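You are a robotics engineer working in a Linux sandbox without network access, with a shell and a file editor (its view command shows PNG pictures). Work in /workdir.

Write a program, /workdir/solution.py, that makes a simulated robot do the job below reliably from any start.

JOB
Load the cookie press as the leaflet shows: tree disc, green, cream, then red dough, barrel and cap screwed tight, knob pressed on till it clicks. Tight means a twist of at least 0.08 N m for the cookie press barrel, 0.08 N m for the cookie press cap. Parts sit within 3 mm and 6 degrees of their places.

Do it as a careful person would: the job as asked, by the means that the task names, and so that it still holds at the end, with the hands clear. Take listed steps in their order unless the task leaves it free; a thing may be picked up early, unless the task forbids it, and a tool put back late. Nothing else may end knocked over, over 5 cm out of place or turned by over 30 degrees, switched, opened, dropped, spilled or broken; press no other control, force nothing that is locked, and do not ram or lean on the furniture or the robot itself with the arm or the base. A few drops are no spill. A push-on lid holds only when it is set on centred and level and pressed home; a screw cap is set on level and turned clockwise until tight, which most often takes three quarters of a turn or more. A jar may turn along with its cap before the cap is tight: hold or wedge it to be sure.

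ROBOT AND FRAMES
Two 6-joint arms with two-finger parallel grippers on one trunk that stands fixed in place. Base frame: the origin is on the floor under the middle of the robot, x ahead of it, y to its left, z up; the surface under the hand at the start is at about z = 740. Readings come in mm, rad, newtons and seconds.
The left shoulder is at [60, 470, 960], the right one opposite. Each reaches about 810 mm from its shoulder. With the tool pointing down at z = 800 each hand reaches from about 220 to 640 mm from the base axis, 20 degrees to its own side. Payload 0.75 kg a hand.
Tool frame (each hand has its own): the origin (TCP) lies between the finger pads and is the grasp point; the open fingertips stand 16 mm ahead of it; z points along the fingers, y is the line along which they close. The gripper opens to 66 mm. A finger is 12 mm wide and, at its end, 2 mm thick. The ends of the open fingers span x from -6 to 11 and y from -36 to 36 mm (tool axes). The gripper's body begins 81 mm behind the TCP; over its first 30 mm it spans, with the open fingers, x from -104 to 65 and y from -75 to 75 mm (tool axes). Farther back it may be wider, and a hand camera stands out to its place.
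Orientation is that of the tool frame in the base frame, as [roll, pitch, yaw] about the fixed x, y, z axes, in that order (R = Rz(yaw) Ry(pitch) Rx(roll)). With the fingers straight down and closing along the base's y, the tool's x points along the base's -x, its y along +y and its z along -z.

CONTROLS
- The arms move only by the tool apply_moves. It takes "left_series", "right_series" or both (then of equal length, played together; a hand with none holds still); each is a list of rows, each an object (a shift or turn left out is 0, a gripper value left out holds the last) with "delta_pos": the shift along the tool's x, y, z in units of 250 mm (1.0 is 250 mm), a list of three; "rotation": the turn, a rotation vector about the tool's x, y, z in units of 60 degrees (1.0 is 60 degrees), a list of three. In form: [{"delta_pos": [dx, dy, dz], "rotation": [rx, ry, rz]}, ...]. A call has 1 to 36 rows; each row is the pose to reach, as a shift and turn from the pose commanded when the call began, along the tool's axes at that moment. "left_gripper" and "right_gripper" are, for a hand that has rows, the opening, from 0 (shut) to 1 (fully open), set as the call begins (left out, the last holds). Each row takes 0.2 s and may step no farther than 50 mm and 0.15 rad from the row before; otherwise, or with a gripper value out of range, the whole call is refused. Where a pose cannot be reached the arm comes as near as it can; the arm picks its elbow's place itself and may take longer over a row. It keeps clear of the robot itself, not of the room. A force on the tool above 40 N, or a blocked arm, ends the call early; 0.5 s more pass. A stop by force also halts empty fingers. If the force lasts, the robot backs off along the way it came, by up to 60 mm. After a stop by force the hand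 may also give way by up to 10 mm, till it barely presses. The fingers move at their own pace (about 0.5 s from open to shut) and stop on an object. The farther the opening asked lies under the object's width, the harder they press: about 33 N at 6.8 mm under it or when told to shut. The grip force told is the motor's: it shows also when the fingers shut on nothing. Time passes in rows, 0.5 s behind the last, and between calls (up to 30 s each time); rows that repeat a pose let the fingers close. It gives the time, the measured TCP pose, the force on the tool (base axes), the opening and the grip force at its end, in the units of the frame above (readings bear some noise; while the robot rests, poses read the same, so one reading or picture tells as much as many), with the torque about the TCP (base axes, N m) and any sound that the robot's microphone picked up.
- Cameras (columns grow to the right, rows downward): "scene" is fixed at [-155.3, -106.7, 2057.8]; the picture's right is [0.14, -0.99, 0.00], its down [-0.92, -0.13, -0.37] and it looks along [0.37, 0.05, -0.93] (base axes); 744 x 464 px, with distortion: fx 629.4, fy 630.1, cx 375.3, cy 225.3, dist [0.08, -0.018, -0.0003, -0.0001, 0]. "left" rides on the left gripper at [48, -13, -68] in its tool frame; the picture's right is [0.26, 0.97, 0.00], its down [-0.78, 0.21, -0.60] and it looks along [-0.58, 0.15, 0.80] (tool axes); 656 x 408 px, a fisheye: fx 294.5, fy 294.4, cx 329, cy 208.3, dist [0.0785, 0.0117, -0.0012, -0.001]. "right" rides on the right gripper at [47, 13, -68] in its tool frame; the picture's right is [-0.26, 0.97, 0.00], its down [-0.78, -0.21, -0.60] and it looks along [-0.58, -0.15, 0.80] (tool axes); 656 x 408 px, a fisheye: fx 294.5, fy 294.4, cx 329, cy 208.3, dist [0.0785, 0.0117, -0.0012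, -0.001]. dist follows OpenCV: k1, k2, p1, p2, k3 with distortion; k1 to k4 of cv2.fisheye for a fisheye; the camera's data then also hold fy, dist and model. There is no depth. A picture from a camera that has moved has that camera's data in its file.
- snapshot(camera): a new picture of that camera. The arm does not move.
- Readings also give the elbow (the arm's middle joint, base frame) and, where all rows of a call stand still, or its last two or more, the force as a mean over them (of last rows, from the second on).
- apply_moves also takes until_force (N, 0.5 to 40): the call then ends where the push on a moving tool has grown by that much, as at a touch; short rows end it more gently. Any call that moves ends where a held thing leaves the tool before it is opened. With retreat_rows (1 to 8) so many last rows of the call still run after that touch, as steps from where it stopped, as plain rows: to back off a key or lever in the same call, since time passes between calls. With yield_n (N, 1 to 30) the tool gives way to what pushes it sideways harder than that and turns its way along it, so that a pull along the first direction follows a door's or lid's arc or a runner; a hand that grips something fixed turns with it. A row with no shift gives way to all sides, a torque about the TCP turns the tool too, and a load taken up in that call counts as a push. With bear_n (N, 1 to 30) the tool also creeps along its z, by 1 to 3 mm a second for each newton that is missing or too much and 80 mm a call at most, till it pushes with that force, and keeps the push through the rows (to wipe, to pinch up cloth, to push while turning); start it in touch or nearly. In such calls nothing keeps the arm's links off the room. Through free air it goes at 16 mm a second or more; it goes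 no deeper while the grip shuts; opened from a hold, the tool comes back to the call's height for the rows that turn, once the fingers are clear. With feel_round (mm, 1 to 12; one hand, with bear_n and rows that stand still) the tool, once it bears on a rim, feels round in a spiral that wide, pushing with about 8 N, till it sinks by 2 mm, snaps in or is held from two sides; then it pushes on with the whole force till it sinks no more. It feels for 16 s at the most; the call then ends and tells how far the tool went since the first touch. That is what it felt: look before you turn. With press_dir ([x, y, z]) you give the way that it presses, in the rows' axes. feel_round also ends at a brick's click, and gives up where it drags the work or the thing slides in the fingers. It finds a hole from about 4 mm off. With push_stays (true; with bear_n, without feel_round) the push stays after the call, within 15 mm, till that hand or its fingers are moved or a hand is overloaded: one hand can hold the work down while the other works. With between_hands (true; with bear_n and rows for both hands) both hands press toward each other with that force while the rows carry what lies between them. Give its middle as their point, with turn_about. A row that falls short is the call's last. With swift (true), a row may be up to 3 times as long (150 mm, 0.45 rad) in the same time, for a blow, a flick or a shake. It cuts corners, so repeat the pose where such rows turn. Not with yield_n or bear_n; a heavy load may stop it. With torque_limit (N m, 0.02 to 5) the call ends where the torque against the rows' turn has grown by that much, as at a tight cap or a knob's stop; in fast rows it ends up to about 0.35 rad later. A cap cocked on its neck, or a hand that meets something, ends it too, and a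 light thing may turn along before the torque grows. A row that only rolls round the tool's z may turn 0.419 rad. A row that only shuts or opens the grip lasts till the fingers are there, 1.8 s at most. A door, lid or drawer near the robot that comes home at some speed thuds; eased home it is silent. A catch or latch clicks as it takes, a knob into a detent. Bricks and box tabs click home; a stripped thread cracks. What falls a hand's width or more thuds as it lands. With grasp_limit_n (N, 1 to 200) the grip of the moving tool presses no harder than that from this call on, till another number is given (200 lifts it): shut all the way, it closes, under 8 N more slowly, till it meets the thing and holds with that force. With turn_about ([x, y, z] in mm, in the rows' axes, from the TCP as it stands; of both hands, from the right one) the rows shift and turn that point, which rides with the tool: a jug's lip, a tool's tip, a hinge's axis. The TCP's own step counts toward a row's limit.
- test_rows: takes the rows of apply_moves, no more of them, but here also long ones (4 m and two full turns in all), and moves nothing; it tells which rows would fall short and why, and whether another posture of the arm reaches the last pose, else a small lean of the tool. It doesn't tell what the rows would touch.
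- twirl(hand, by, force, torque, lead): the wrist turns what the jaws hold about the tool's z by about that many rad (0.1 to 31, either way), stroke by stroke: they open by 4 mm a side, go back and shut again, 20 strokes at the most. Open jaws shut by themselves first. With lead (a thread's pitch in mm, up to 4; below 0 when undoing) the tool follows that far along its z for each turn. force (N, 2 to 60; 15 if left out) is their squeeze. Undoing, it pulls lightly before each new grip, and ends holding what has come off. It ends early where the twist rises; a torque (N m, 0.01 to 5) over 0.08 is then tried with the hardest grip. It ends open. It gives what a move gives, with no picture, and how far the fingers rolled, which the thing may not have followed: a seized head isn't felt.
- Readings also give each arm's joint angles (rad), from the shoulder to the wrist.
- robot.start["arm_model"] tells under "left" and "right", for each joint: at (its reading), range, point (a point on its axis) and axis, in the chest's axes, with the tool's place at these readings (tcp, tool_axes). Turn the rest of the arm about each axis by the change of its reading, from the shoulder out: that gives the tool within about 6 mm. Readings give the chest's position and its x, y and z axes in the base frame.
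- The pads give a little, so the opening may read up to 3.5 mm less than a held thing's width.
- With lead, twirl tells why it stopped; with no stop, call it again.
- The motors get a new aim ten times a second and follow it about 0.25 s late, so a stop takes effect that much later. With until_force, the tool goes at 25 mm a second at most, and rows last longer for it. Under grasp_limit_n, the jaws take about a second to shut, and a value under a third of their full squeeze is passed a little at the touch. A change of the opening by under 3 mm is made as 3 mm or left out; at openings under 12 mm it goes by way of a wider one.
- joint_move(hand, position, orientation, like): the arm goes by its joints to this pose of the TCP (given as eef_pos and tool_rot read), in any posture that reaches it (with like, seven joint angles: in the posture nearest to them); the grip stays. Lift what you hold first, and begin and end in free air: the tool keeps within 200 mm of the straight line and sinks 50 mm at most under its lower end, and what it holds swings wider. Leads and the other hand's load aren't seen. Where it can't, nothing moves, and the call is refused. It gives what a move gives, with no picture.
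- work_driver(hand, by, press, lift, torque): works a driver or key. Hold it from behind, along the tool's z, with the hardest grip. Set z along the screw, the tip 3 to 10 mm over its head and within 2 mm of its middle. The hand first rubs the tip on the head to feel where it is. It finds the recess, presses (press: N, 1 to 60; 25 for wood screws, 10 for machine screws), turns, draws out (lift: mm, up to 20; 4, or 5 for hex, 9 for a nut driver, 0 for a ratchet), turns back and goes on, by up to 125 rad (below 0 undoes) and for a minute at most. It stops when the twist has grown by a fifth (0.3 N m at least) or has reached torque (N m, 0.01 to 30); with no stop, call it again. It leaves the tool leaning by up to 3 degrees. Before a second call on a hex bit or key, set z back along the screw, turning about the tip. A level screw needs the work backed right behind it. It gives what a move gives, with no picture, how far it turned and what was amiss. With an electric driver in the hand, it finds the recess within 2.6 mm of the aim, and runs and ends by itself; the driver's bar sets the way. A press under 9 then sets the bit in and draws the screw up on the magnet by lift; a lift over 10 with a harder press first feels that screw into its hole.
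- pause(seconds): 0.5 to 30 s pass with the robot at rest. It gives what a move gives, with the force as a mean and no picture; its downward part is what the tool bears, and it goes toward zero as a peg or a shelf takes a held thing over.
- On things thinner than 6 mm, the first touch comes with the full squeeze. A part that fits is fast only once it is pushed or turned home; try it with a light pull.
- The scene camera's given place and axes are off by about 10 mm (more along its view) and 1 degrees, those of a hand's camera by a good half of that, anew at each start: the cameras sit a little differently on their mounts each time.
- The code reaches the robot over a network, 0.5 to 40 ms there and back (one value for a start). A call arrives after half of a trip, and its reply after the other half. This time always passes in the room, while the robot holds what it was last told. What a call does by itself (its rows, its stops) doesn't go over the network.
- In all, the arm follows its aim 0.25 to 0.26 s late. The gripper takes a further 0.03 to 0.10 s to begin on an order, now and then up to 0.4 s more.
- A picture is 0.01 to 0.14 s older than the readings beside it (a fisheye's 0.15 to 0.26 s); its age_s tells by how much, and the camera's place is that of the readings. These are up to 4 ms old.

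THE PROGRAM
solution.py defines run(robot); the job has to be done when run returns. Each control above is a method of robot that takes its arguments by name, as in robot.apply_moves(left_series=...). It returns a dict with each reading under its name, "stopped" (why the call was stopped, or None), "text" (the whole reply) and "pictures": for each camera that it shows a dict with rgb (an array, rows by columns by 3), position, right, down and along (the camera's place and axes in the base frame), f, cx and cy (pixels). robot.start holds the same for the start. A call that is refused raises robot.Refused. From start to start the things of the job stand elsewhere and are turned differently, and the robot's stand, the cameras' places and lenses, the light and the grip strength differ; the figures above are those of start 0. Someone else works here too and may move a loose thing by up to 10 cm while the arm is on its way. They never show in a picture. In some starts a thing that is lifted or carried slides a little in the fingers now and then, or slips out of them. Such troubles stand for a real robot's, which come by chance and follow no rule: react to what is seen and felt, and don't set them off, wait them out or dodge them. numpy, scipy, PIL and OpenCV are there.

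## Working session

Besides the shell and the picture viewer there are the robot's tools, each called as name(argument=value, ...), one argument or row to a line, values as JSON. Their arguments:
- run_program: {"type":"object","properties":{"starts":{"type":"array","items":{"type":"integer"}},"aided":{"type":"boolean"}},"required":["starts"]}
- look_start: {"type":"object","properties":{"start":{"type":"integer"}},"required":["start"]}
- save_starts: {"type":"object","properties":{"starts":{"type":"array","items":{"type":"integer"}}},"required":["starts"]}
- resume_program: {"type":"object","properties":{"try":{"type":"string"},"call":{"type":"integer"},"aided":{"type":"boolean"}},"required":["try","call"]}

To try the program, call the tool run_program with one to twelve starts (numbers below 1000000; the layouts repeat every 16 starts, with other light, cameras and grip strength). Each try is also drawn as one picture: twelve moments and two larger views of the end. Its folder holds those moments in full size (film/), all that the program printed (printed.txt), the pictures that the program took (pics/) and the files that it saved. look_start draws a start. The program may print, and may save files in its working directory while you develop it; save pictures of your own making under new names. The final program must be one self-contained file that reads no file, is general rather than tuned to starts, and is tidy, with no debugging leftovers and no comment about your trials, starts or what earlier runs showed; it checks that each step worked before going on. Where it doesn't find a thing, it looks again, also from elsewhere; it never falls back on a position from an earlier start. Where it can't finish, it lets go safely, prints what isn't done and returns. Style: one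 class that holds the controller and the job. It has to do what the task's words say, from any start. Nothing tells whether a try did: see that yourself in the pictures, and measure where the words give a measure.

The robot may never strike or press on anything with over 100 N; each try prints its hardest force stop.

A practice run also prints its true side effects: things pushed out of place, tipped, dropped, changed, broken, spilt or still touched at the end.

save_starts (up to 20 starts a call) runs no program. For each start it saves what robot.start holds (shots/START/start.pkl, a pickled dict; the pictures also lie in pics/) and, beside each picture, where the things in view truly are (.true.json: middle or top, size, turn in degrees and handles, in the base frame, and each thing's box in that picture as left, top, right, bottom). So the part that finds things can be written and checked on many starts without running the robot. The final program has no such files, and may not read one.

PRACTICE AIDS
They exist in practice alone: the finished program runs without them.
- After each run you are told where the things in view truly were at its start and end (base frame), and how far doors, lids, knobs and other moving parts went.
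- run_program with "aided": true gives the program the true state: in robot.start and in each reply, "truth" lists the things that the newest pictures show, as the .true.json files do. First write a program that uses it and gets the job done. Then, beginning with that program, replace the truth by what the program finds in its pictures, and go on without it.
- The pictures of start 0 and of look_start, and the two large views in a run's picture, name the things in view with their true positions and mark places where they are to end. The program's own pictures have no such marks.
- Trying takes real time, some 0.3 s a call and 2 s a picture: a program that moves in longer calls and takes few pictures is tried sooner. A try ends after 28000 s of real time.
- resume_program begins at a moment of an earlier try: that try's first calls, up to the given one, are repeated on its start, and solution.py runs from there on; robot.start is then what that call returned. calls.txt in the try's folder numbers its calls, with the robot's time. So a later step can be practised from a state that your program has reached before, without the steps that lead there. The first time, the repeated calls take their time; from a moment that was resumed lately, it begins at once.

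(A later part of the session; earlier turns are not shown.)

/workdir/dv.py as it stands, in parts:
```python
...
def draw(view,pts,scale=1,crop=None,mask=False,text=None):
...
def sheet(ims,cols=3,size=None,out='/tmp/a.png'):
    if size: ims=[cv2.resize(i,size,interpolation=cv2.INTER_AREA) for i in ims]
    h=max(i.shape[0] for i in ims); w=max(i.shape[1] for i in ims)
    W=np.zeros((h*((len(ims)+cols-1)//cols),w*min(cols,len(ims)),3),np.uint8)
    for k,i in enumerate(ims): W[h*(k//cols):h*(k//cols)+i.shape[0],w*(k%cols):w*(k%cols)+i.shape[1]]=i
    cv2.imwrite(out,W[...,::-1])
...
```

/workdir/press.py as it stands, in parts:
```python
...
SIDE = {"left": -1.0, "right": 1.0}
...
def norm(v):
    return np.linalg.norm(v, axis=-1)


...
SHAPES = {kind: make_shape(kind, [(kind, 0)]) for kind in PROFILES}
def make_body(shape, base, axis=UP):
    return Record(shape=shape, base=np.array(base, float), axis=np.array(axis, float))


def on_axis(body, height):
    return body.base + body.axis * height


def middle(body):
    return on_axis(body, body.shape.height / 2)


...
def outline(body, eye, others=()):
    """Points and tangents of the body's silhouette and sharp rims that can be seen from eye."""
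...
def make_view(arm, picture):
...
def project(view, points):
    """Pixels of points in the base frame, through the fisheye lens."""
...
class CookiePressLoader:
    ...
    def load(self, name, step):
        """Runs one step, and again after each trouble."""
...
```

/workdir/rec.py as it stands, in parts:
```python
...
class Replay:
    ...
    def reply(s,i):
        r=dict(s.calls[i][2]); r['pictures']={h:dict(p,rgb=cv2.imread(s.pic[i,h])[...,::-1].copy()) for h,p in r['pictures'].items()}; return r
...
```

```bash
cd /workdir && cat src/40_find.py; cat > /tmp/b2.py <<'E'
from dv import *
D=pickle.load(open('runs/040_start53/dev.pkl','rb'))
print([(n,v['hand'][0],v['truth']['barrel']['centre'][0]) for n,v in enumerate(D['views']) if n>38 and n<118 and 'barrel' in v['truth']])
E
./py /tmp/b2.py
```

```text
# ---------------------------------------------------------------- finding parts

# Each part's shape and its tint: log red/green, log blue/green and log green against the board's blue.
PARTS = {"disc": ("disc", (-0.61, -0.27, 4.87)), "flower": ("disc", (0.67, 0.04, 4.3)),
         "star": ("disc", (0.0, -0.7, 5.1)), "green": ("dough", (-0.32, -0.31, 4.89)),
         "red": ("dough", (0.49, 0.09, 4.51)), "foot": ("foot", (0.15, -0.15, 4.25)),
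         "cap": ("cap", (0.24, -0.24, 4.47)), "knob": ("knob", (-0.07, 0.1, 4.1)),
         "plunger": ("plunger", (-0.09, 0.08, 5.17)), "cream": ("dough", (-0.11, -0.02, 5.2)),
         "barrel": ("barrel", (-0.15, 0.14, 4.82))}
BOARD_RGB = np.array([80.0, 115.0, 160.0])
PEDESTAL = 10.0
# Angles between a part's axis and the vertical at which it can rest, the likeliest first.
RESTS = {"foot": (0, np.pi, 1.84), "disc": (0,), "barrel": (np.pi / 2, 0, np.pi), "dough": (0, np.pi / 2),
         "plunger": (0, 1.726), "cap": (0, np.pi, np.pi / 2), "knob": (0, np.pi, 1.27), "press": (0, 1.655)}


def on_board(board, point, margin=0.0):
    local = (point[..., :2] - board[:2]) @ turn(2, board[2])[:2, :2]
    return (abs(local) < BOARD_HALF - margin).all(-1)


def depth_below(shape, axis):
    """How far a shape with this axis reaches below its middle."""
    r, z = shape.skin.T
    return (r * norm(axis[:2]) - (z - shape.height / 2) * axis[2]).max()


def resting(shape, spot, floor, tilt=0.0, azimuth=0.0):
    """A body that rests on a floor at that height, with its middle over the spot."""
    axis = heading(azimuth) * np.sin(tilt) + UP * np.cos(tilt)
    return make_body(shape, np.r_[spot[:2], floor + depth_below(shape, axis)] - axis * shape.height / 2, axis)


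def find_balance(views, board):
    """Gains that give the board its known colour in one camera, where there is no glare on it."""
    patches = lattice(turn(2, board[2]), (150, 380, 0), 15) + np.r_[board[:2], BOARD_Z]
    colours = np.vstack([sample(v.image, project(v, patches))[sample(v.free, project(v, patches)) > 0] for v in views])
    return BOARD_RGB / np.median(colours[blueness(colours) > np.percentile(blueness(colours), 60)], 0)


def tints(views, points):
    """The tint of each point: its median over the views that see it."""
    seen = []
    for view in views:
        pixels = project(view, points)
        seen.append(np.where(sample(view.free, pixels)[..., None] > 0, sample(view.image, pixels) * view.arm.balance, np.inf))
    ranked = np.sort(seen, 0)
    count = np.isfinite(ranked).sum(0, keepdims=True)
    rgb = np.log(np.take_along_axis(ranked, count // 2, 0)[0].clip(0, 1e4) + 15)
    return np.stack([rgb[..., 0] - rgb[..., 1], rgb[..., 2] - rgb[..., 1], rgb[..., 1]], -1)


def likeness(tint, name):
    spread = (0.075, 0.08, 0.17) if name in ("barrel", "cream", "plunger") else (0.13, 0.11, 0.3)
    return np.exp(-0.5 * norm((tint - PARTS[name][1]) / spread) ** 2)


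def tint_map(views, board):
    """Tints over the board and the table round it, at the height of the parts."""
    grid = np.stack(np.meshgrid(np.arange(-240, 181, 3.0), np.arange(-520, 520, 3.0), 767.0, indexing="ij"), -1)[:, :, 0]
    grid = grid @ turn(2, board[2]).T + np.r_[board[:2], 0]
    return grid, tints(views, grid)


def likely_spots(name, grid, tint, taken):
    """Up to five spots that have the part's tint, away from the bodies that are known."""
    score = likeness(tint, name)
    for body in taken:
        for height in np.linspace(0, body.shape.height, 7):
            score[norm(grid[..., :2] - on_axis(body, height)[:2]) < body.shape.radius + 3] = 0
    size = 6.0 if name in ("foot", "barrel") else 3.0
    score, spots = cv2.GaussianBlur(score, (0, 0), size) - cv2.GaussianBlur(score, (0, 0), 3 * size), []
    least = max(0.25 * score.max(), 0.03)
    while len(spots) < 5 and score.max() > least:
        spots.append(grid[np.unravel_index(score.argmax(), score.shape)])
        score[norm(grid - spots[-1]) < 45] = 0
    return spots


def level_axes(body):
    """Axes whose z is up and whose x lies under the body's own axis."""
    return turn(2, np.arctan2(body.axis[1], body.axis[0]))


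def settle_fit(body, views, others, reaches=(5, 3, 2, 2)):
    """Fits a body that rests on something; one that stands on an end is held upright."""
    tilt = 0.002 if abs(body.axis[2]) > 0.999 else 0.1
    return fit_body(body, views, (10, 10, 0.7 + 10 * tilt, 0.002 if tilt < 0.1 else 0.2, tilt, 0.2), level_axes(body),
                    others, reaches)


def sure_match(shape):
    """The share of its outline that a part shows when it is well found; the clear barrel shows less."""
    return 0.36 if shape.kind in ("barrel", "press") else 0.5


def nearest_views(views, spot):
    return sorted(views, key=lambda view: norm(view.eye - spot) + 1000 * (sample(view.free, project(view, spot)) == 0))[:6]


def rest_at(shape, spot, views, board, others):
    """The resting pose near a spot that best explains the pictures."""
    kind, best, reach = shape.kind, None, 28 if shape.radius > 30 else 14
    views = nearest_views(views, spot)
    floors = [BOARD_Z + PEDESTAL, BOARD_Z, TABLE_Z] if kind == "disc" else [BOARD_Z, TABLE_Z]
    if on_board(board, spot, 30):
        floors.pop()
    for tilt in RESTS[kind] + (() if on_board(board, spot, 30) else (0.5,)):
        whole = np.pi if tilt == np.pi / 2 and kind in ("barrel", "dough") else 2 * np.pi
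        found = []
        for azimuth in np.arange(0, whole, 9.0 / shape.height + 0.07) if np.sin(tilt) > 0.01 else [0.0]:
            body = resting(shape, spot, floors[0], tilt, azimuth)
            shifts = lattice(level_axes(body), (reach + 0.35 * shape.height * np.sin(tilt), reach, 0), 2.0)
            shifts = np.vstack([shifts + UP * (floor - floors[0]) for floor in floors])
            found.append(search_body(body, views, shifts))
        for body in sorted(found, key=lambda b: -b.support)[:2]:
            body = settle_fit(body, views, others)
            if best is None or body.match > best.match + 0.02:
                best = body
        if best.match > sure_match(shape) + (0 if on_board(board, spot, 30) else 0.2):
            break
    return best


def find_part(name, shape, views, board, chart, others):
    """The best body for a part among the spots of its tint, or None."""
    best = None
    for spot in likely_spots(name, *chart, others):
        body = rest_at(shape, spot, views, board, others)
        if best is None or body.match > best.match + 0.05:
            best = body
        if best.match > sure_match(shape):
            break
    return best if best is not None and best.match > 0.65 * sure_match(shape) else None
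[(39, 'l', 536.0), (40, 'l', 536.0), (41, 'l', 532.0), (42, 'l', 532.0), (43, 'l', 532.0), (44, 'l', 532.0), (45, 'l', 532.0), (46, 'l', 532.0), (47, 'l', 532.0), (48, 'l', 532.0), (49, 'l', 532.0), (50, 'r', 532.0), (51, 'r', 532.0), (52, 'r', 532.0), (53, 'r', 532.0), (54, 'r', 532.0), (55, 'r', 532.0), (56, 'r', 532.0), (57, 'r', 532.0), (58, 'r', 532.0), (59, 'l', 532.0), (60, 'l', 532.0), (61, 'l', 532.0), (62, 'l', 532.0), (63, 'l', 532.0), (64, 'l', 532.0), (65, 'l', 532.0), (66, 'l', 532.0), (67, 'l', 532.0), (68, 'r', 532.0), (69, 'r', 532.0), (70, 'r', 532.0), (71, 'r', 532.0), (72, 'r', 532.0), (73, 'r', 532.0), (74, 'r', 532.0), (75, 'r', 532.0), (76, 'r', 532.0), (77, 'l', 532.0), (78, 'l', 532.0), (79, 'l', 532.0), (80, 'l', 532.0), (81, 'l', 532.0), (82, 'l', 532.0), (83, 'l', 532.0), (84, 'l', 532.0), (85, 'l', 532.0), (86, 'r', 532.0), (87, 'r', 532.0), (88, 'r', 532.0), (89, 'r', 532.0), (90, 'r', 532.0), (91, 'r', 532.0), (92, 'r', 532.0), (93, 'r', 532.0), (94, 'r', 532.0), (95, 'l', 532.0), (96, 'l', 532.0), (97, 'l', 532.0), (98, 'l', 532.0), (99, 'l', 532.0), (100, 'l', 532.0), (101, 'l', 532.0), (102, 'l', 532.0), (103, 'l', 532.0), (104, 'r', 532.0), (105, 'r', 532.0), (106, 'r', 532.0), (107, 'r', 532.0), (108, 'r', 532.0), (109, 'r', 532.0), (110, 'r', 532.0), (111, 'r', 532.0), (112, 'r', 532.0), (113, 'l', 532.0), (114, 'l', 532.0), (115, 'l', 532.0), (116, 'l', 741.0), (117, 'l', 741.0)]
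```

```bash
cd /workdir && grep -n '! fit_\|! recover' runs/040_start{48,49,50,52,55}/log.txt | cut -c10-140 | awk '{k=$1 $4 $5 $6 $7 $8 $9 $10; if(k!=p)print; p=k}' | head -40; for s in 48 49 50 52 54 55 56; do echo "== $s"; sed -n '1,/fit_barrel/p' runs/040_start$s/log.txt | grep '!\|at_seat' | cut -c1-130; done; grep -h 'at_seat' runs/040_start{49,50,52}/log.txt | cut -c13-130 | head -50
```

```text
start48/log.txt:128: 171  305.8  ! fit_dough green Lost('the foot is not where it was')
start48/log.txt:143: 188  362.8  ! fit_dough green Trouble('the foot is not in the hand')
start48/log.txt:163: 245  490.5  ! fit_dough green Trouble('the green is not at its seat')
start48/log.txt:178: 296  611.7  ! fit_dough green Trouble('the foot is not in the hand')
start48/log.txt:198: 353  736.3  ! fit_dough green Trouble('the green is not at its seat')
start48/log.txt:213: 404  856.8  ! fit_dough green Trouble('the foot is not in the hand')
start48/log.txt:244: 469  991.9  ! fit_dough cream Trouble('the foot is not in the hand')
start48/log.txt:267: 528 1119.4  ! fit_dough cream Trouble('the foot is not in the hand')
start48/log.txt:290: 587 1249.0  ! fit_dough cream Trouble('the foot is not in the hand')
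start48/log.txt:321: 652 1384.2  ! fit_dough red Trouble('the foot is not in the hand')
start48/log.txt:344: 711 1512.8  ! fit_dough red Trouble('the foot is not in the hand')
start48/log.txt:367: 770 1641.5  ! fit_dough red Trouble('the foot is not in the hand')
start48/log.txt:390: 829 1770.2  ! fit_dough red Trouble('the foot is not in the hand')
start48/log.txt:413: 888 1898.8  ! fit_dough red Trouble('the foot is not in the hand')
start48/log.txt:436: 947 2028.2  ! fit_dough red Trouble('the foot is not in the hand')
start48/log.txt:456:1004 2152.0  ! fit_dough red Trouble('the red is not at its seat')
start49/log.txt:393: 422  760.6  ! fit_knob knob Lost('the knob is not where it was')
start49/log.txt:451: 494  885.9  ! fit_knob knob Trouble('stopped in row 3 (left hand): the held thing left the tool; the commanded
start49/log.txt:487: 570 1065.6  ! fit_knob knob Trouble('the knob has not clicked')
start49/log.txt:517: 646 1215.1  ! fit_knob knob Trouble('the knob has not clicked')
start49/log.txt:545: 720 1358.6  ! fit_knob knob Trouble('a move fell short')
start49/log.txt:573: 799 1511.5  ! fit_knob knob Trouble('the knob has not clicked')
start49/log.txt:600: 874 1659.1  ! fit_knob knob Trouble('the knob has not clicked')
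start55/log.txt:141: 184  348.6  ! fit_dough green Lost('the green is not where it was')
start55/log.txt:177: 221  407.8  ! fit_dough green Lost('the foot is not where it was')
start55/log.txt:277: 311  580.1  ! fit_plunger plunger Trouble('a pose is out of reach')
start55/log.txt:314: 365  690.2  ! fit_plunger plunger Lost('the plunger is not where it was')
start55/log.txt:348: 406  756.9  ! fit_plunger plunger Trouble('a pose is out of reach')
start55/log.txt:384: 467  876.4  ! fit_plunger plunger Trouble('a pose is out of reach')
start55/log.txt:420: 528  994.2  ! fit_plunger plunger Trouble('a pose is out of reach')
start55/log.txt:456: 589 1112.4  ! fit_plunger plunger Trouble('a pose is out of reach')
start55/log.txt:492: 650 1230.7  ! fit_plunger plunger Trouble('a pose is out of reach')
== 48
 106  196.1    = at_seat disc -> [298.5  18.7 762.6] t1.2 m0.66 rise 1.4 tint 0.00
== 49
 128  233.4    = at_seat disc -> [491.1 228.3 763.1] t2.4 m0.50 rise 1.8 tint 0.02
== 50
 109  198.4    = at_seat disc -> [292.3  94.9 761.5] t0.2 m0.62 rise 1.2 tint 0.01
== 52
 106  196.0    = at_seat disc -> [329.9   7.2 762.4] t3.3 m0.62 rise 1.5 tint 0.01
== 54
 116  240.3    = at_seat disc -> [430.6 105.9 762.7] t0.9 m0.65 rise 1.7 tint 0.01
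== 55
  96  192.5    = at_seat disc -> [338.8  -4.6 761.7] t0.5 m0.57 rise 1.2 tint 0.01
== 56
 105  194.2    = at_seat disc -> [293.8  -7.5 761.6] t2.7 m0.62 rise 1.9 tint 0.03
   = at_seat disc -> [491.1 228.3 763.1] t2.4 m0.50 rise 1.8 tint 0.02
   = at_seat green -> [ 338.6 -102.6  763.9] t0.7 m0.51 rise 0.7 tint 0.14
   = at_seat cream -> [ 339.7 -102.7  798.8] t0.9 m0.27 rise 7.1 tint 0.00
   = at_seat red -> [ 337.7 -102.6  820.8] t0.9 m0.63 rise 3.1 tint 0.38
   = at_seat plunger -> [ 338.3 -102.4  848.7] t0.5 m0.74 rise 2.9 tint 0.00
   = at_seat plunger -> [ 338.3 -102.4  848.7] t0.5 m0.74 rise 2.9 tint 0.00
   = at_seat cap -> [ 339.3 -100.8  871.4] t1.3 m0.53 rise -6.0 tint 0.34
   = at_seat plunger -> [ 336.7 -102.5  849.1] t0.3 m0.59 rise 0.7 tint 0.00
   = at_seat plunger -> [ 336.4 -103.1  848.2] t0.6 m0.59 rise -0.3 tint 0.00
     = at_seat knob -> [326.7 -72.8 934.9] t0.2 m0.76 rise 2.1 tint 0.47
     = at_seat knob -> [327.9 -75.2 934.9] t0.1 m0.75 rise 1.5 tint 0.52
     = at_seat knob -> [327.6 -75.3 934.9] t0.1 m0.77 rise 2.0 tint 0.42
     = at_seat knob -> [329.3 -76.1 934.8] t0.1 m0.73 rise 1.7 tint 0.48
     = at_seat knob -> [328.1 -75.6 934.7] t0.4 m0.77 rise 2.1 tint 0.46
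   = at_seat disc -> [292.3  94.9 761.5] t0.2 m0.62 rise 1.2 tint 0.01
   = at_seat green -> [294.1 -86.5 771.6] t1.0 m0.36 rise 6.6 tint 0.35
   = at_seat cream -> [293.6 -86.3 789.6] t0.9 m0.56 rise -3.6 tint 0.04
   = at_seat red -> [290.2 -86.4 820. ] t0.6 m0.60 rise 2.2 tint 0.49
   = at_seat plunger -> [291.1 -87.  847.7] t0.5 m0.72 rise 2.1 tint 0.00
   = at_seat plunger -> [291.1 -87.  847.7] t0.5 m0.72 rise 2.1 tint 0.00
   = at_seat cap -> [288.9 -91.7 873.5] t0.7 m0.47 rise -3.0 tint 0.36
   = at_seat plunger -> [286.6 -91.7 848.9] t0.8 m0.57 rise 1.3 tint 0.00
   = at_seat knob -> [288.6 -94.4 934.9] t0.4 m0.69 rise 0.5 tint 0.33
   = at_seat disc -> [329.9   7.2 762.4] t3.3 m0.62 rise 1.5 tint 0.01
   = at_seat green -> [ 325.8 -233.   769.9] t0.9 m0.41 rise 6.2 tint 0.40
   = at_seat cream -> [ 327. -230.  789.] t0.7 m0.51 rise -2.2 tint 0.08
   = at_seat red -> [ 327.4 -231.   820.7] t0.7 m0.71 rise 2.4 tint 0.71
   = at_seat plunger -> [ 326.  -231.8  849.2] t0.3 m0.75 rise 2.1 tint 0.00
   = at_seat plunger -> [ 326.  -231.8  849.2] t0.3 m0.75 rise 2.1 tint 0.00
   = at_seat cap -> [ 324.1 -239.1  874.6] t1.1 m0.51 rise -3.2 tint 0.34
   = at_seat plunger -> [ 322.2 -239.   849.2] t0.2 m0.55 rise 0.4 tint 0.00
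   = at_seat knob -> [ 322.7 -240.   935.6] t0.5 m0.77 rise -1.0 tint 0.53
```

```bash
cd /workdir && cat src/30_camera.py
```

```text
# ---------------------------------------------------------------- pictures


def camera_pose(arm, q):
    p, axes = tool_pose(arm, q)
    return p + axes @ (arm.mount[0] + arm.model[12:15]), axes @ rot(arm.model[15:18]) @ arm.mount[1]


def make_view(arm, picture):
    image = cv2.GaussianBlur(np.asarray(picture["rgb"], np.float32), (0, 0), 0.7)
    view = Record(arm=arm, q=arm.q, width=arm.width, image=image, edges=None, k=np.array(picture["dist"]),
                  f=np.array([picture["f"], picture["fy"]]), c=np.array([picture["cx"], picture["cy"]]))
    place_camera(view)
    mask_fingers(view)
    return view


def place_camera(view):
    view.eye, view.axes = camera_pose(view.arm, view.q)


def project(view, points):
    """Pixels of points in the base frame, through the fisheye lens."""
    local = (points - view.eye) @ view.axes
    r = norm(local[..., :2]) + 1e-9
    angle = np.minimum(np.arctan2(r, local[..., 2]), 1.6)
    s, k = angle ** 2, view.k
    return local[..., :2] * (angle * (1 + s * (k[0] + s * (k[1] + s * (k[2] + s * k[3])))) / r)[..., None] * view.f + view.c


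def mask_fingers(view, held=None):
    """Marks the pixels that show the room: not the fingers, a body given in tool axes, or the lens's dark rim."""
    free = np.zeros(view.image.shape[:2], np.uint8)
    cv2.circle(free, tuple(int(v) for v in view.c), 335, 1, -1)
    p, axes = tool_pose(view.arm, view.q)
    for hull, sign in itertools.product(FINGER_HULLS, (-1, 1)):
        corners = (np.array(hull) + [0, view.width / 2, 0]) * [1, sign, 1]
        points = corners[:, None, None] + (corners[None] - corners[:, None])[:, :, None] * np.linspace(0, 0.5, 4)[:, None]
        pixels = project(view, points.reshape(-1, 3) @ axes.T + p)
        cv2.fillConvexPoly(free, cv2.convexHull(pixels.astype(np.int32)), 0)
    if held is not None:
        pixels = project(view, outline(placed(held, p, axes), view.eye)[0])
        cv2.fillConvexPoly(free, cv2.convexHull(pixels.astype(np.int32)), 0)
    view.free = cv2.erode(free, np.ones((7, 7), np.uint8), borderValue=0)


def sample(image, pixels):
    flat = pixels.reshape(-1, 2).astype(np.float32)
    padded = np.vstack([flat, np.zeros((-len(flat) % 256 + 256, 2), np.float32)]).reshape(-1, 256, 2)
    values = cv2.remap(image, padded, None, cv2.INTER_LINEAR)
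    return values.reshape(-1, *image.shape[2:])[:len(flat)].reshape(pixels.shape[:-1] + image.shape[2:])


def across(view, points, tangents):
    """Pixels of outline points, and the direction across the outline there."""
    pixels = project(view, points)
    along = unit(project(view, points + tangents * 0.1) - pixels)
    return pixels, np.stack([-along[..., 1], along[..., 0]], -1)


def find_edges(view, points, tangents, reach, board=False, masked=True):
    """Looks across an outline for the nearest clear edge; for the board, for the end of the blue."""
    pixels, normals = across(view, points, tangents)
    height, width = view.free.shape
    seen = sample(view.free, pixels) > 0 if masked else (abs(pixels - view.c) < [width / 2 - 12, height / 2 - 12]).all(1)
    points, pixels, normals = points[seen], pixels[seen], normals[seen]
    steps = np.arange(-reach - 1.5, reach + 1.6, 0.5)
    lines = pixels[:, None] + steps[:, None] * normals[:, None]
    colours = sample(view.image, lines)
    change = (colours[:, 4:] - colours[:, :-4]) / 2
    if board:
        slope = np.maximum(change[..., 0] - change[..., 2], 0) * (sample(view.free, lines[:, 2:-2]) > 0)
    else:
        slope = norm(change)
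    peak = (slope[:, 1:-1] >= slope[:, :-2]) & (slope[:, 1:-1] >= slope[:, 2:])
    merit = peak * slope[:, 1:-1] ** (2 if board else 0.5) * np.exp(-0.5 * (steps[3:-3] / (0.6 * reach)) ** 2)
    best = merit.argmax(1)
    a, b, c = (slope[np.arange(len(best)), best + i] for i in range(3))
    strength = np.where(merit.max(1, initial=0) > 0, b, 0)
    slopes = np.stack([((project(view, points + step) - pixels) * normals).sum(1) for step in np.eye(3) * 0.01], 1) * 100
    return Record(points=points, slopes=slopes, weight=strength ** 2 / (strength ** 2 + (100 if board else 16)),
                  offset=steps[best + 3] + 0.25 * (a - c) / np.minimum(a - 2 * b + c, -1e-6))


def edge_support(view, points, tangents, shifts, masked=True):
    """For each shift of an outline: the summed evidence of edges along it, and how many points are in view."""
    if view.edges is None:
        gx, gy = (cv2.Sobel(view.image, cv2.CV_32F, *order) / 8 for order in ((1, 0), (0, 1)))
        view.edges = cv2.GaussianBlur(np.stack([(gx * gx - gy * gy).sum(2), 2 * (gx * gy).sum(2)], -1), (0, 0), 0.8)
    normals = across(view, points, tangents)[1]
    pixels = project(view, points + shifts[:, None])
    doubled = np.c_[normals[:, 0] ** 2 - normals[:, 1] ** 2, 2 * normals[:, 0] * normals[:, 1]]
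    energy = (sample(view.edges, pixels) * doubled).sum(2)
    size = np.sqrt(abs(energy))
    seen = sample(view.free, pixels) > 0 if masked else np.ones(energy.shape, bool)
    return (np.where(energy > 0, 1, -0.5) * size / (size + 6) * seen).sum(1), seen.sum(1)


def lattice(axes, reach, step):
    """Shifts along the given axes, up to reach either way."""
    ranges = [np.arange(-int(r / step), int(r / step) + 1) * step for r in reach]
    return np.array(list(itertools.product(*ranges)), float) @ axes.T


def robust_step(rows, offsets, weights, scale, stiffness, drift):
    """Least-squares step that plays down outliers; a prior of that stiffness pulls the drift back."""
    step = np.zeros(rows.shape[1])
    for width in (3 * scale, 1.5 * scale, scale, scale):
        w = weights / (1 + ((offsets - rows @ step) / width) ** 2) / scale ** 2
        step = np.linalg.solve(rows.T @ (rows * w[:, None]) + np.diag(stiffness), rows.T @ (w * offsets) - stiffness * drift)
    return step


def fit_body(body, views, spread, axes=np.eye(3), others=(), reaches=(5, 3, 2, 2)):
    """Moves a body onto its edges. The spread of three shifts and three turns along axes says how freely."""
    body, drift, stiffness = make_body(body.shape, body.base, body.axis), np.zeros(6), 1 / np.array(spread, float) ** 2
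    for reach in reaches:
        centre = middle(body)
        found = [find_edges(view, *outline(body, view.eye, others), reach) for view in views]
        rows = np.vstack([np.hstack([f.slopes @ axes, np.cross(f.points - centre, f.slopes) @ axes]) for f in found])
        offsets, weights = np.concatenate([f.offset for f in found]), np.concatenate([f.weight for f in found])
        step = robust_step(rows, offsets, weights * 0.3, 0.3 * reach, stiffness, drift)
        drift += step
        body.axis = rot(axes @ step[3:]) @ body.axis
        body.base = centre + axes @ step[:3] - body.axis * body.shape.height / 2
    body.count = len(offsets)
    body.match = (weights * np.exp(-0.5 * ((offsets - rows @ step) / 0.7) ** 2)).sum() / (len(offsets) + 10)
    return body


def search_body(body, views, shifts, others=()):
    """The shifted copy of a body whose outline has the best support."""
    support, count = np.sum([edge_support(view, *(v[::2] for v in outline(body, view.eye, others)), shifts)
                             for view in views], 0)
    merit = support / (count + 20)
    best = make_body(body.shape, body.base + shifts[merit.argmax()], body.axis)
    best.support = merit.max()
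    return best


# ---------------------------------------------------------------- calibration

# Expected size of the errors: joint offsets, sag, shift of the shoulder, shift and turn of the camera.
MODEL_SPREAD = np.array([0.04, 0.04, 0.04, 0.07, 0.05, 0.07] + [0.015] * 3 + [3.0] * 3 + [5.0] * 3 + [0.015] * 3)


def blueness(image):
    return (image[..., 2] - image[..., 0]) / (image[..., 2] + image[..., 0] + 100)


def find_board(views):
    """Rough place of the board as (x, y, yaw): where its rectangle covers the most blue."""
    grid = np.stack(np.meshgrid(np.arange(0, 1000, 10.0), np.arange(-800, 800, 10.0), BOARD_Z, indexing="ij"), -1)[:, :, 0]
    votes = np.zeros(grid.shape[:2], np.float32)
    for view in views:
        pixels = project(view, grid)
        votes += np.where(blueness(sample(view.image, pixels)) > 0.06, 1, -1) * sample(view.free, pixels)
    cover = cv2.blur(np.sign(votes), (81, 33), borderType=cv2.BORDER_CONSTANT)
    return np.r_[grid[np.unravel_index(cover.argmax(), cover.shape)][:2], 0.0]


def finger_edges(view):
    p, axes = tool_pose(view.arm, view.q)
    points, tangents = finger_outline(view.width)
    return points @ axes.T + p, tangents @ axes.T


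def find_mount(arm, views):
    """Shifts the camera on its mount until the fingers' edges fall where the pictures show them."""
    shifts = lattice(np.eye(3), (11, 11, 15), 1.0)
    support = sum(edge_support(view, *finger_edges(view), shifts @ tool_pose(arm, view.q)[1].T, masked=False)[0]
                  for view in views)
    arm.model[12:15] -= shifts[support.argmax()]
    for view in views:
        place_camera(view)
        mask_fingers(view)


def camera_slopes(view):
    """Shift and turn of the camera for each entry of its arm's model."""
    rows = []
    for step in np.eye(len(MODEL_SPREAD)) * 1e-6:
        eye, axes = camera_pose(Record(hand=view.arm.hand, mount=view.arm.mount, model=view.arm.model + step), view.q)
        rows.append(np.r_[eye - view.eye, unrot(axes @ view.axes.T)] * 1e6)
    return np.array(rows).T


def calibrate(arms, views, board, landmarks, reaches):
    """Adjusts both arms' models, the board and the upright landmarks to the edges in all views."""
    size = len(MODEL_SPREAD)
    spread = np.r_[MODEL_SPREAD, MODEL_SPREAD, 100, 100, 0.1, np.tile([20, 20, 0.3], len(landmarks))]
    for reach in reaches:
        blocks = []
        for view in views:
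            first, slopes = size * arms.index(view.arm), camera_slopes(view)
            near = min(reach, 4)
            features = [("fingers", find_edges(view, *finger_edges(view), near, masked=False)),
                        ("board", find_edges(view, *board_outline(board, view.eye), reach, board=True))]
            features += [(i, find_edges(view, *outline(body, view.eye), near)) for i, body in enumerate(landmarks)]
            for owner, f in features:
                rows = np.zeros((len(f.offset), len(spread)))
                rows[:, first:first + size] = -np.hstack([f.slopes, np.cross(f.points - view.eye, f.slopes)]) @ slopes
                if owner == "fingers":
                    rows[:, first:first + 12] = 0
                elif owner == "board":
                    rows[:, 2 * size:2 * size + 2] = f.slopes[:, :2]
                    rows[:, 2 * size + 2] = np.cross(f.points - np.r_[board[:2], 0], f.slopes)[:, 2]
                else:
                    rows[:, 2 * size + 3 + 3 * owner:2 * size + 6 + 3 * owner] = f.slopes
                scale = 0.25 * (reach if owner == "board" else near)
                blocks.append((rows / scale, f.offset / scale, f.weight * 0.2))
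        drift = np.r_[arms[0].model, arms[1].model, np.zeros(len(spread) - 2 * size)]
        step = robust_step(*(np.concatenate(v) for v in zip(*blocks)), 1.0, 1 / spread ** 2, drift)
        for i, arm in enumerate(arms):
            arm.model += step[i * size:(i + 1) * size]
        board += step[2 * size:2 * size + 3]
        for body, shift in zip(landmarks, step[2 * size + 3:].reshape(-1, 3)):
            body.base[:2] += shift[:2]
        for view in views:
            place_camera(view)
    for view in views:
        mask_fingers(view)
```

```bash
cd /workdir && cat >> dv.py <<'E'
class Run:
    def __init__(s,d):
        s.d=d; s.D=pickle.load(open(d+'/dev.pkl','rb')); s.r=Replay(d); s.arms={a.hand:a for a in s.D['arms']}; s.fits=s.D['fits']; s.board=s.D['board']
    def view(s,n):
        v=s.D['views'][n]; a=s.arms[v['hand']]; a.q=v['q']; a.width=v['width']
        w=make_view(a,s.r.reply(v['call'])['pictures'][v['hand']]); w.n=n; w.truth=v['truth']; return w
    def of(s,n,who=''): return [f for f in s.fits if n in f['views'] and who in f['who']]
E
cat > /tmp/b3.py <<'E'
from dv import *
ims=[]
for s,n in ((54,42),(54,43),(56,41),(56,42),(54,68),(49,45)):
    R=Run('runs/040_start%d'%s); v=R.view(n); f=R.of(n,'gauge')[0]; b=f['result']
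    foot=[x for x in R.fits if x['result'].shape.kind=='foot' and max(x['views'])<=n][-1]['result']
    c=project(v,on_axis(b,30))
    ims.append(draw(v,[outline(b,v.eye)[0][::2],outline(foot,v.eye)[0][::3]],3.2,(c[0],c[1]+10,160,190),text='%d v%d'%(s,n)))
sheet(ims,3)
E
./py /tmp/b3.py
```

```text
(no output)
```

View /tmp/a.png

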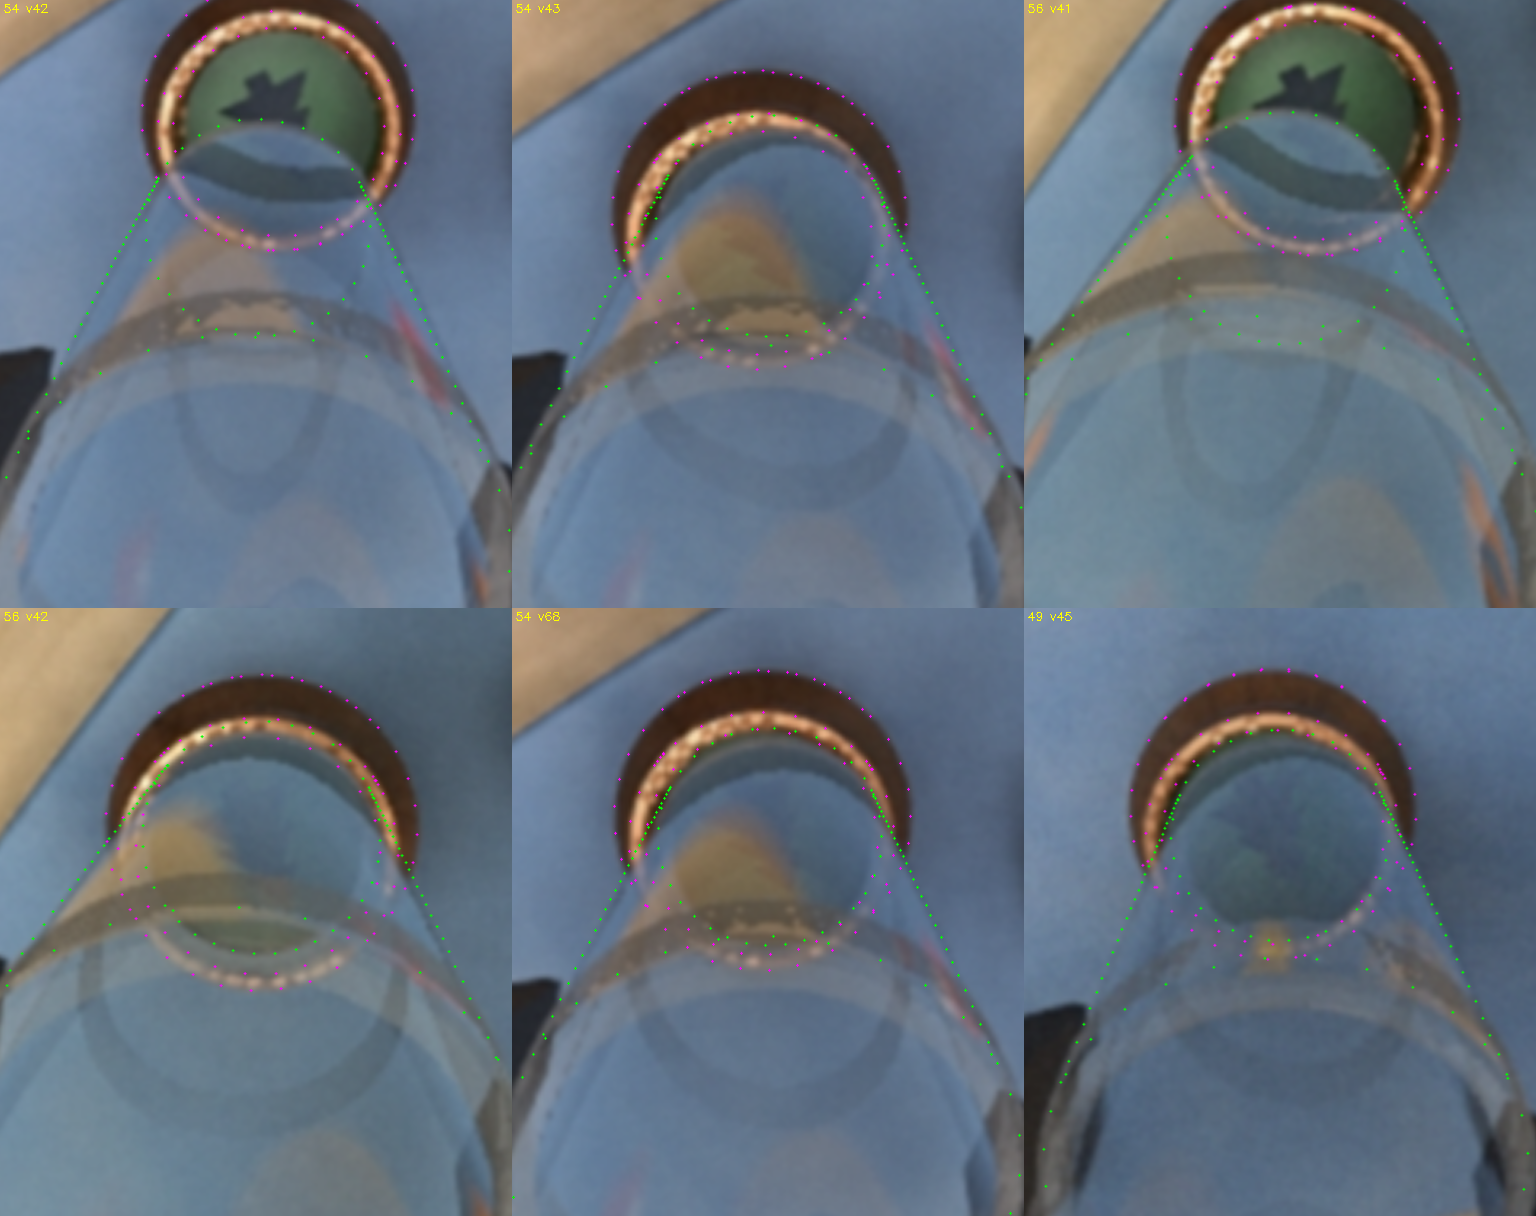

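```bash
cd /workdir && cat > /tmp/b4.py <<'E'
import re,sys,glob,numpy as np
np.set_printoptions(precision=1,suppress=True)
for f in sorted(glob.glob(sys.argv[1]+'/log.txt')):
    out=[];cur=None
    for l in open(f):
        m=re.search(r'> pick (\w+) hop\((\w+) g(\d+) lean(-?\d+)',l)
        if m: cur=[m.group(1)+' '+m.group(2)[0]+m.group(4)]; out.append(cur); t=None
        m=re.search(r'truth in hand \[(.*?)\] tilt (\S+)',l)
        if m: t=np.array(m.group(1).split(),float); tilt=m.group(2)
        m=re.search(r'= gauge .* lean(\S+) mid \[(.*?)\] m(\S+)',l)
        if m and cur is not None:
            g=np.array(m.group(2).split(),float); cur.append('(%.1f %.1f l%s m%s|t%s)'%(g[0],g[2],m.group(1),m.group(3)[1:],tilt if t is not None else ''))
    print(f[9:16]); 
    for c in out:
        if len(c)>1 and c[0].split()[0] in sys.argv[2:]: print('  ',*c[:4])
E
./py /tmp/b4.py 'runs/040_start[45][0-9]' disc green cream red plunger cap knob | head -75
```

```text
start48
   disc l0 (3.5 13.2 l-0.3 m.75|t0) (3.6 13.0 l-0.1 m.80|t1)
start49
   disc l0 (4.5 12.4 l-0.3 m.71|t0) (4.6 12.3 l-0.2 m.69|t0)
   green r0 (-0.6 20.5 l-0.0 m.26|t0) (-0.5 20.2 l-0.0 m.34|t0)
   cream r0 (-1.8 22.1 l-0.0 m.27|t0) (-1.8 21.9 l-0.3 m.35|t0)
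   red r0 (-0.8 21.7 l0.1 m.29|t0) (-0.7 21.5 l0.2 m.35|t0)
   plunger r0 (3.6 43.0 l-1.6 m.77|t1) (3.8 42.8 l-1.8 m.75|t2)
   cap r0 (0.7 7.5 l1.5 m.48|t1) (0.7 7.5 l1.6 m.49|t1)
   knob l30 (10.3 13.1 l31.2 m.53|t1)
   knob r0 (1.1 15.6 l-2.1 m.53|t1) (1.1 15.6 l-2.3 m.54|t3)
start50
   disc l0 (4.2 12.5 l-0.1 m.76|t0) (4.3 12.4 l-0.1 m.79|t0)
   green r0 (-0.9 22.3 l0.7 m.28|t1) (-0.4 21.8 l1.1 m.25|t1)
   cream r0 (0.1 23.4 l0.6 m.31|t0) (0.3 23.2 l1.0 m.33|t1)
   red r0 (0.2 23.4 l0.7 m.29|t0) (0.6 23.2 l1.7 m.29|t0)
   plunger l0 (4.0 41.4 l-0.8 m.59|t1)
   plunger r0 (2.4 42.4 l-1.0 m.75|t1) (2.6 42.1 l-1.3 m.72|t1)
   cap r0 (0.9 8.2 l1.5 m.42|t1) (0.9 8.1 l1.5 m.43|t1)
   knob l0 (3.7 14.4 l2.1 m.60|t0)
   knob r0 (1.4 16.6 l-0.7 m.59|t1) (1.4 16.6 l-0.9 m.57|t1)
start52
   disc l0 (4.6 11.8 l-0.4 m.74|t0) (4.7 11.6 l-0.1 m.76|t1)
   green r0 (0.7 22.5 l1.0 m.35|t0) (0.9 22.2 l1.5 m.39|t1)
   cream r0 (1.6 21.3 l0.6 m.34|t1) (1.9 20.9 l0.6 m.41|t1)
   red r0 (-1.2 21.0 l0.3 m.31|t0) (-1.0 20.8 l0.5 m.34|t0)
   plunger r0 (3.5 41.8 l-0.6 m.78|t0) (3.5 42.0 l-0.8 m.74|t1)
   cap r30 (6.5 10.2 l32.4 m.48|t1)
   cap r0 (0.5 6.7 l1.3 m.45|t1) (0.5 6.7 l1.3 m.45|t1)
   knob l20 (5.5 15.1 l20.6 m.67|t0)
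   knob r0 (0.2 17.2 l-1.9 m.53|t1) (0.2 17.2 l-2.2 m.53|t2)
start53
   disc l0 (3.5 11.3 l-0.3 m.76|t0) (3.5 11.2 l-0.0 m.68|t1)
start54
   disc l0 (3.9 11.0 l-0.8 m.76|t0) (3.9 10.9 l-0.6 m.73|t1)
   red r0 (1.0 18.5 l0.8 m.34|t1)
   green r0 (-2.4 21.6 l-0.2 m.39|t0) (-2.3 21.5 l0.2 m.41|t1)
start55
   disc l0 (4.5 12.3 l-0.6 m.73|t1) (4.6 12.2 l-0.7 m.75|t1)
   green r0 (-0.7 21.4 l0.2 m.32|t0) (-0.7 21.2 l0.3 m.35|t1)
   cream r0 (1.3 18.4 l0.1 m.34|t1) (1.6 18.2 l0.2 m.33|t0)
   red r0 (-0.7 21.7 l0.2 m.33|t1) (-0.5 21.5 l0.3 m.31|t0)
   plunger r0 (5.0 47.0 l0.9 m.22|t21)
   plunger r70 (-3.0 2.8 l68.8 m.46|t1)
   plunger r0 (0.6 39.3 l-1.9 m.71|t1)
   plunger r0 (2.7 39.7 l-1.4 m.70|t0)
   plunger r0 (2.5 39.3 l-1.5 m.69|t1)
   plunger r0 (2.8 40.1 l-1.0 m.69|t0)
start56
   disc l0 (5.2 12.3 l-0.8 m.77|t0) (5.2 12.3 l-0.7 m.78|t1)
   green r0 (1.2 22.7 l0.9 m.39|t1) (1.4 22.6 l1.3 m.38|t0)
```

```bash
cd /workdir && cat > /tmp/b5.py <<'E'
from dv import *
R=Run('runs/040_start53')
for f in R.fits:
    b=f['result']
    if b.shape.kind=='barrel' and min(f['views'])>=39 and max(f['views'])<=120: print(f['who'],f['views'],f['body'].base,'->',middle(b),b.axis,'%.2f'%f['match'])
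print(R.board)
ims=[]
st=make_body(SHAPES['barrel'],[530,200,750])
for n in (42,43,44,45,46,47,115,116,117):
    v=R.view(n); ims.append(draw(v,[outline(st,v.eye)[0][::6]],1,text=str(n)))
sheet(ims,3,size=(520,324))
E
./py /tmp/b5.py | awk 'NR<8 || /m|0\.[2-9][0-9]$/' | cut -c1-170 | head -40
```

```text
settle_fit/refit [39] [534.4 200.  750. ] -> [534.  200.4 812.3] [-0.  0.  1.] 0.60
settle_fit/refit [40] [533.4 200.4 749.8] -> [534.  200.5 811.6] [-0.  0.  1.] 0.51
settle_fit/locate [43, 48, 42, 45, 44, 49] [534.1 200.1 779.1] -> [532.6 200.5 841.3] [0. 0. 1.] 0.28
settle_fit/rest_at [42, 45, 41, 44, 54, 56] [560.6 299.8 762.7] -> [610.6 342.7 763.3] [ 0.7  0.7 -0. ] 0.20
settle_fit/rest_at [42, 45, 41, 44, 54, 56] [561.1 300.9 762.7] -> [616.4 337.2 761.7] [ 0.8  0.5 -0. ] 0.20
settle_fit/rest_at [42, 45, 41, 44, 54, 56] [611.  341.3 750. ] -> [608.3 340.6 813.7] [ 0. -0.  1.] 0.17
settle_fit/rest_at [42, 45, 41, 44, 54, 56] [613.  341.3 875. ] -> [611.  341.  813.5] [-0. -0. -1.] 0.15
settle_fit/rest_at [42, 45, 41, 44, 54, 56] [631.6 345.4 760.9] -> [622.4 374.5 816.4] [-0.1  0.5  0.9] 0.22
settle_fit/rest_at [42, 45, 41, 44, 54, 56] [636.3 344.9 760.9] -> [632.6 374.5 816.1] [-0.   0.5  0.9] 0.24
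settle_fit/rest_at [51, 54, 50, 53, 55, 45] [ 674.8 -401.6  760.9] -> [ 644.9 -409.3  815.7] [-0.5 -0.1  0.9] 0.21
settle_fit/rest_at [51, 54, 50, 53, 55, 45] [ 672.2 -392.8  760.9] -> [ 645.1 -406.8  815.4] [-0.5 -0.2  0.9] 0.21
settle_fit/rest_at [44, 41, 48, 46, 49, 55] [337.  282.9 762.7] -> [397.9 293.2 763.2] [ 1.   0.1 -0. ] 0.22
settle_fit/rest_at [44, 41, 48, 46, 49, 55] [460.6 297.6 762.7] -> [402.1 298.7 762.3] [-1.  0.  0.] 0.25
settle_fit/rest_at [44, 41, 48, 46, 49, 55] [356.2 301.3 750.9] -> [354.9 272.2 806.7] [-0.  -0.5  0.9] 0.20
settle_fit/rest_at [42, 41, 45, 47, 46, 49] [424.7 285.  762.7] -> [467.7 332.5 763. ] [ 0.7  0.7 -0. ] 0.20
settle_fit/rest_at [42, 41, 45, 47, 46, 49] [510.7 385.4 750.9] -> [484.3 370.7 807.4] [-0.4 -0.3  0.9] 0.27
settle_fit/rest_at [42, 41, 45, 47, 46, 49] [510.3 389.9 750.9] -> [486.8 371.4 805.2] [-0.4 -0.3  0.9] 0.25
settle_fit/rest_at [51, 50, 54, 52, 56, 55] [ 515.9 -459.8  750.9] -> [ 499.3 -432.8  806.9] [-0.3  0.4  0.9] 0.21
settle_fit/rest_at [51, 50, 54, 52, 56, 55] [ 513.9 -451.   760.9] -> [ 494.4 -433.9  812.7] [-0.3  0.4  0.9] 0.22
settle_fit/locate [45, 41, 44, 59, 56, 48] [635.  343.7 761.8] -> [631.4 374.  817. ] [-0.   0.5  0.9] 0.22
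settle_fit/rest_at [42, 45, 41, 44, 63, 59] [637.1 343.2 750.9] -> [613.1 359.5 804.5] [-0.4  0.3  0.9] 0.21
settle_fit/rest_at [42, 60, 41, 62, 45, 47] [430.5 294.4 760.9] -> [443.7 321.8 813.4] [0.2 0.4 0.9] 0.24
settle_fit/rest_at [43, 61, 66, 45, 48, 42] [682.1 112.2 760.9] -> [662.5 134.8 815.8] [-0.3  0.4  0.9] 0.20
settle_fit/rest_at [43, 61, 66, 45, 48, 42] [684.8 174.  760.9] -> [662.5 153.9 814.8] [-0.4 -0.3  0.9] 0.26
settle_fit/locate [81, 77, 80, 92, 84, 78] [635.  343.7 761.8] -> [634.4 375.7 815.5] [-0.   0.5  0.9] 0.24
settle_fit/rest_at [86, 91, 94, 82, 80, 87] [ 384.3 -469.4  772.7] -> [ 417.1 -420.9  773.2] [ 0.6  0.8 -0. ] 0.23
settle_fit/rest_at [86, 91, 94, 82, 80, 87] [ 416.7 -411.8  750. ] -> [ 417.2 -412.5  812.4] [-0. -0.  1.] 0.20
settle_fit/rest_at [86, 91, 94, 82, 80, 87] [ 416.7 -411.8  875. ] -> [ 417.3 -412.5  812.4] [ 0.  0. -1.] 0.20
settle_fit/rest_at [86, 91, 94, 82, 80, 87] [ 452.4 -382.5  760.9] -> [ 423.2 -391.3  815.6] [-0.5 -0.2  0.9] 0.23
settle_fit/rest_at [86, 91, 94, 82, 80, 87] [ 452.2 -384.5  760.9] -> [ 424.7 -398.5  814.7] [-0.5 -0.2  0.9] 0.25
settle_fit/rest_at [78, 81, 77, 80, 92, 84] [561.2 298.  762.7] -> [610.4 339.9 763.5] [ 0.7  0.7 -0. ] 0.20
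settle_fit/rest_at [78, 81, 77, 80, 92, 84] [629.9 344.4 760.9] -> [626.8 375.7 815.4] [-0.   0.5  0.9] 0.27
settle_fit/rest_at [89, 93, 91, 94, 88, 82] [ 350.1 -389.9  762.7] -> [ 350.2 -328.8  760.4] [0. 1. 0.] 0.26
settle_fit/rest_at [87, 90, 86, 89, 91, 83] [ 626.3 -419.5  750.9] -> [ 600.  -431.4  804. ] [-0.4 -0.2  0.9] 0.20
settle_fit/rest_at [87, 90, 86, 89, 91, 83] [ 678.8 -404.3  750.9] -> [ 649.4 -408.5  805.9] [-0.5 -0.   0.9] 0.20
settle_fit/rest_at [78, 77, 81, 80, 83, 82] [567.1 305.6 760.9] -> [544.8 326.6 815.8] [-0.3  0.3  0.9] 0.21
settle_fit/locate [81, 77, 80, 95, 92, 84] [635.  343.7 761.8] -> [634.2 375.4 815.7] [-0.   0.5  0.9] 0.25
settle_fit/rest_at [78, 81, 77, 80, 99, 95] [629.9 344.4 760.9] -> [626.3 375.6 815.6] [-0.   0.5  0.9] 0.26
settle_fit/rest_at [78, 81, 77, 80, 99, 95] [563.4 303.6 750.9] -> [586.  328.2 803.7] [0.3 0.3 0.9] 0.20
settle_fit/rest_at [87, 105, 86, 90, 108, 89] [ 627.2 -420.2  750.9] -> [ 599.6 -431.4  805. ] [-0.4 -0.2  0.9] 0.20
```

```bash
cd /workdir && cat > /tmp/b6.py <<'E'
from dv import *
import sys
# first sighting of each jump of a part that was not being handled
for d in sorted(glob.glob(sys.argv[1])):
    r=Replay(d); last={}
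    for i,(nm,kw,c) in enumerate(r.calls):
        if not isinstance(c,dict): continue
        for t in c.get('truth') or []:
            n=t['name']; p=np.array(t['centre'])
            if n in last:
                i0,p0=last[n]
                near=min(norm(np.array(r.calls[k][2][h+'_eef_pos'])-p0) for k in range(i0,i+1) if isinstance(r.calls[k][2],dict) for h in SIDE)
                if norm((p-p0)[:2])>12 and abs(p[2]-p0[2])<3 and near>75 and 'barrel' not in n+'' or (norm((p-p0)[:2])>12 and abs(p[2]-p0[2])<3 and near>100):
                    print(d[5:],n,p0,'->',p,'calls',i0,i,'t %.0f-%.0f'%(r.calls[i0][2]['time_s'],c['time_s']),'nearest hand %.0f'%near)
            last[n]=(i,p)
E
./py /tmp/b6.py 'runs/0[34][0678]_start*' | head -30; sed -n '/ 410  739.0/,/> fit_knob/p;/ 419 /,/ 432 /p' runs/040_start49/log.txt | cut -c1-140 | tail -22; grep -n 'TRUTH green' runs/040_start55/log.txt | head -3
```

```text
 866 1645.7    = grip right 64  w 64.5 z 965.8
 867 1646.7    > unclamp_rod left
 872 1651.6      = grip left 40  w 40.3 z 914.9
 874 1659.1  ! fit_knob knob Trouble('the knob has not clicked')
 874 1659.1  Traceback (most recent call last):
  File "/workdir/dev.py", line 83, in drive
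    try: m.run(); print('done',m.reply['time_s'],'real %.0f'%(time.time()-m.t0)); m.say('DONE')
         ~~~~~^^
  File "/workdir/press.py", line 1583, in run
    self.load(name, step)
    ~~~~~~~~~^^^^^^^^^^^^
  File "/workdir/press.py", line 1577, in load
    raise trouble
  File "/workdir/press.py", line 1574, in load
    return step(name)
  File "/workdir/dev.py", line 53, in g
    try: r=f(s,*a,**k)
           ~^^^^^^^^^^
  File "/workdir/press.py", line 1538, in fit_knob
    raise Trouble("the knob has not clicked")
press.Trouble: the knob has not clicked

138: 184  348.6         TRUTH green [ 386. -258.  764.] -> [ 370. -196.  764.] tilt 0 (v48)
174: 221  407.8         TRUTH green [311. -84. 911.] -> [315. -81. 880.] tilt 30 (v60)
292: 352  673.3         TRUTH green [315. -80. 880.] -> [288. -75. 772.] tilt 52 (v101)Traceback (most recent call last):
  File "/tmp/b6.py", line 5, in <module>
    r=Replay(d); last={}
  File "/workdir/rec.py", line 20, in __init__
    s.start,s.calls=pickle.load(open(d+'/rec.pkl','rb')); s.i=0; s.truth={}; s.see(s.start); s.upto=upto
                                ~~~~^^^^^^^^^^^^^^^^^^^
FileNotFoundError: [Errno 2] No such file or directory: 'runs/030_start16/rec.pkl'
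```

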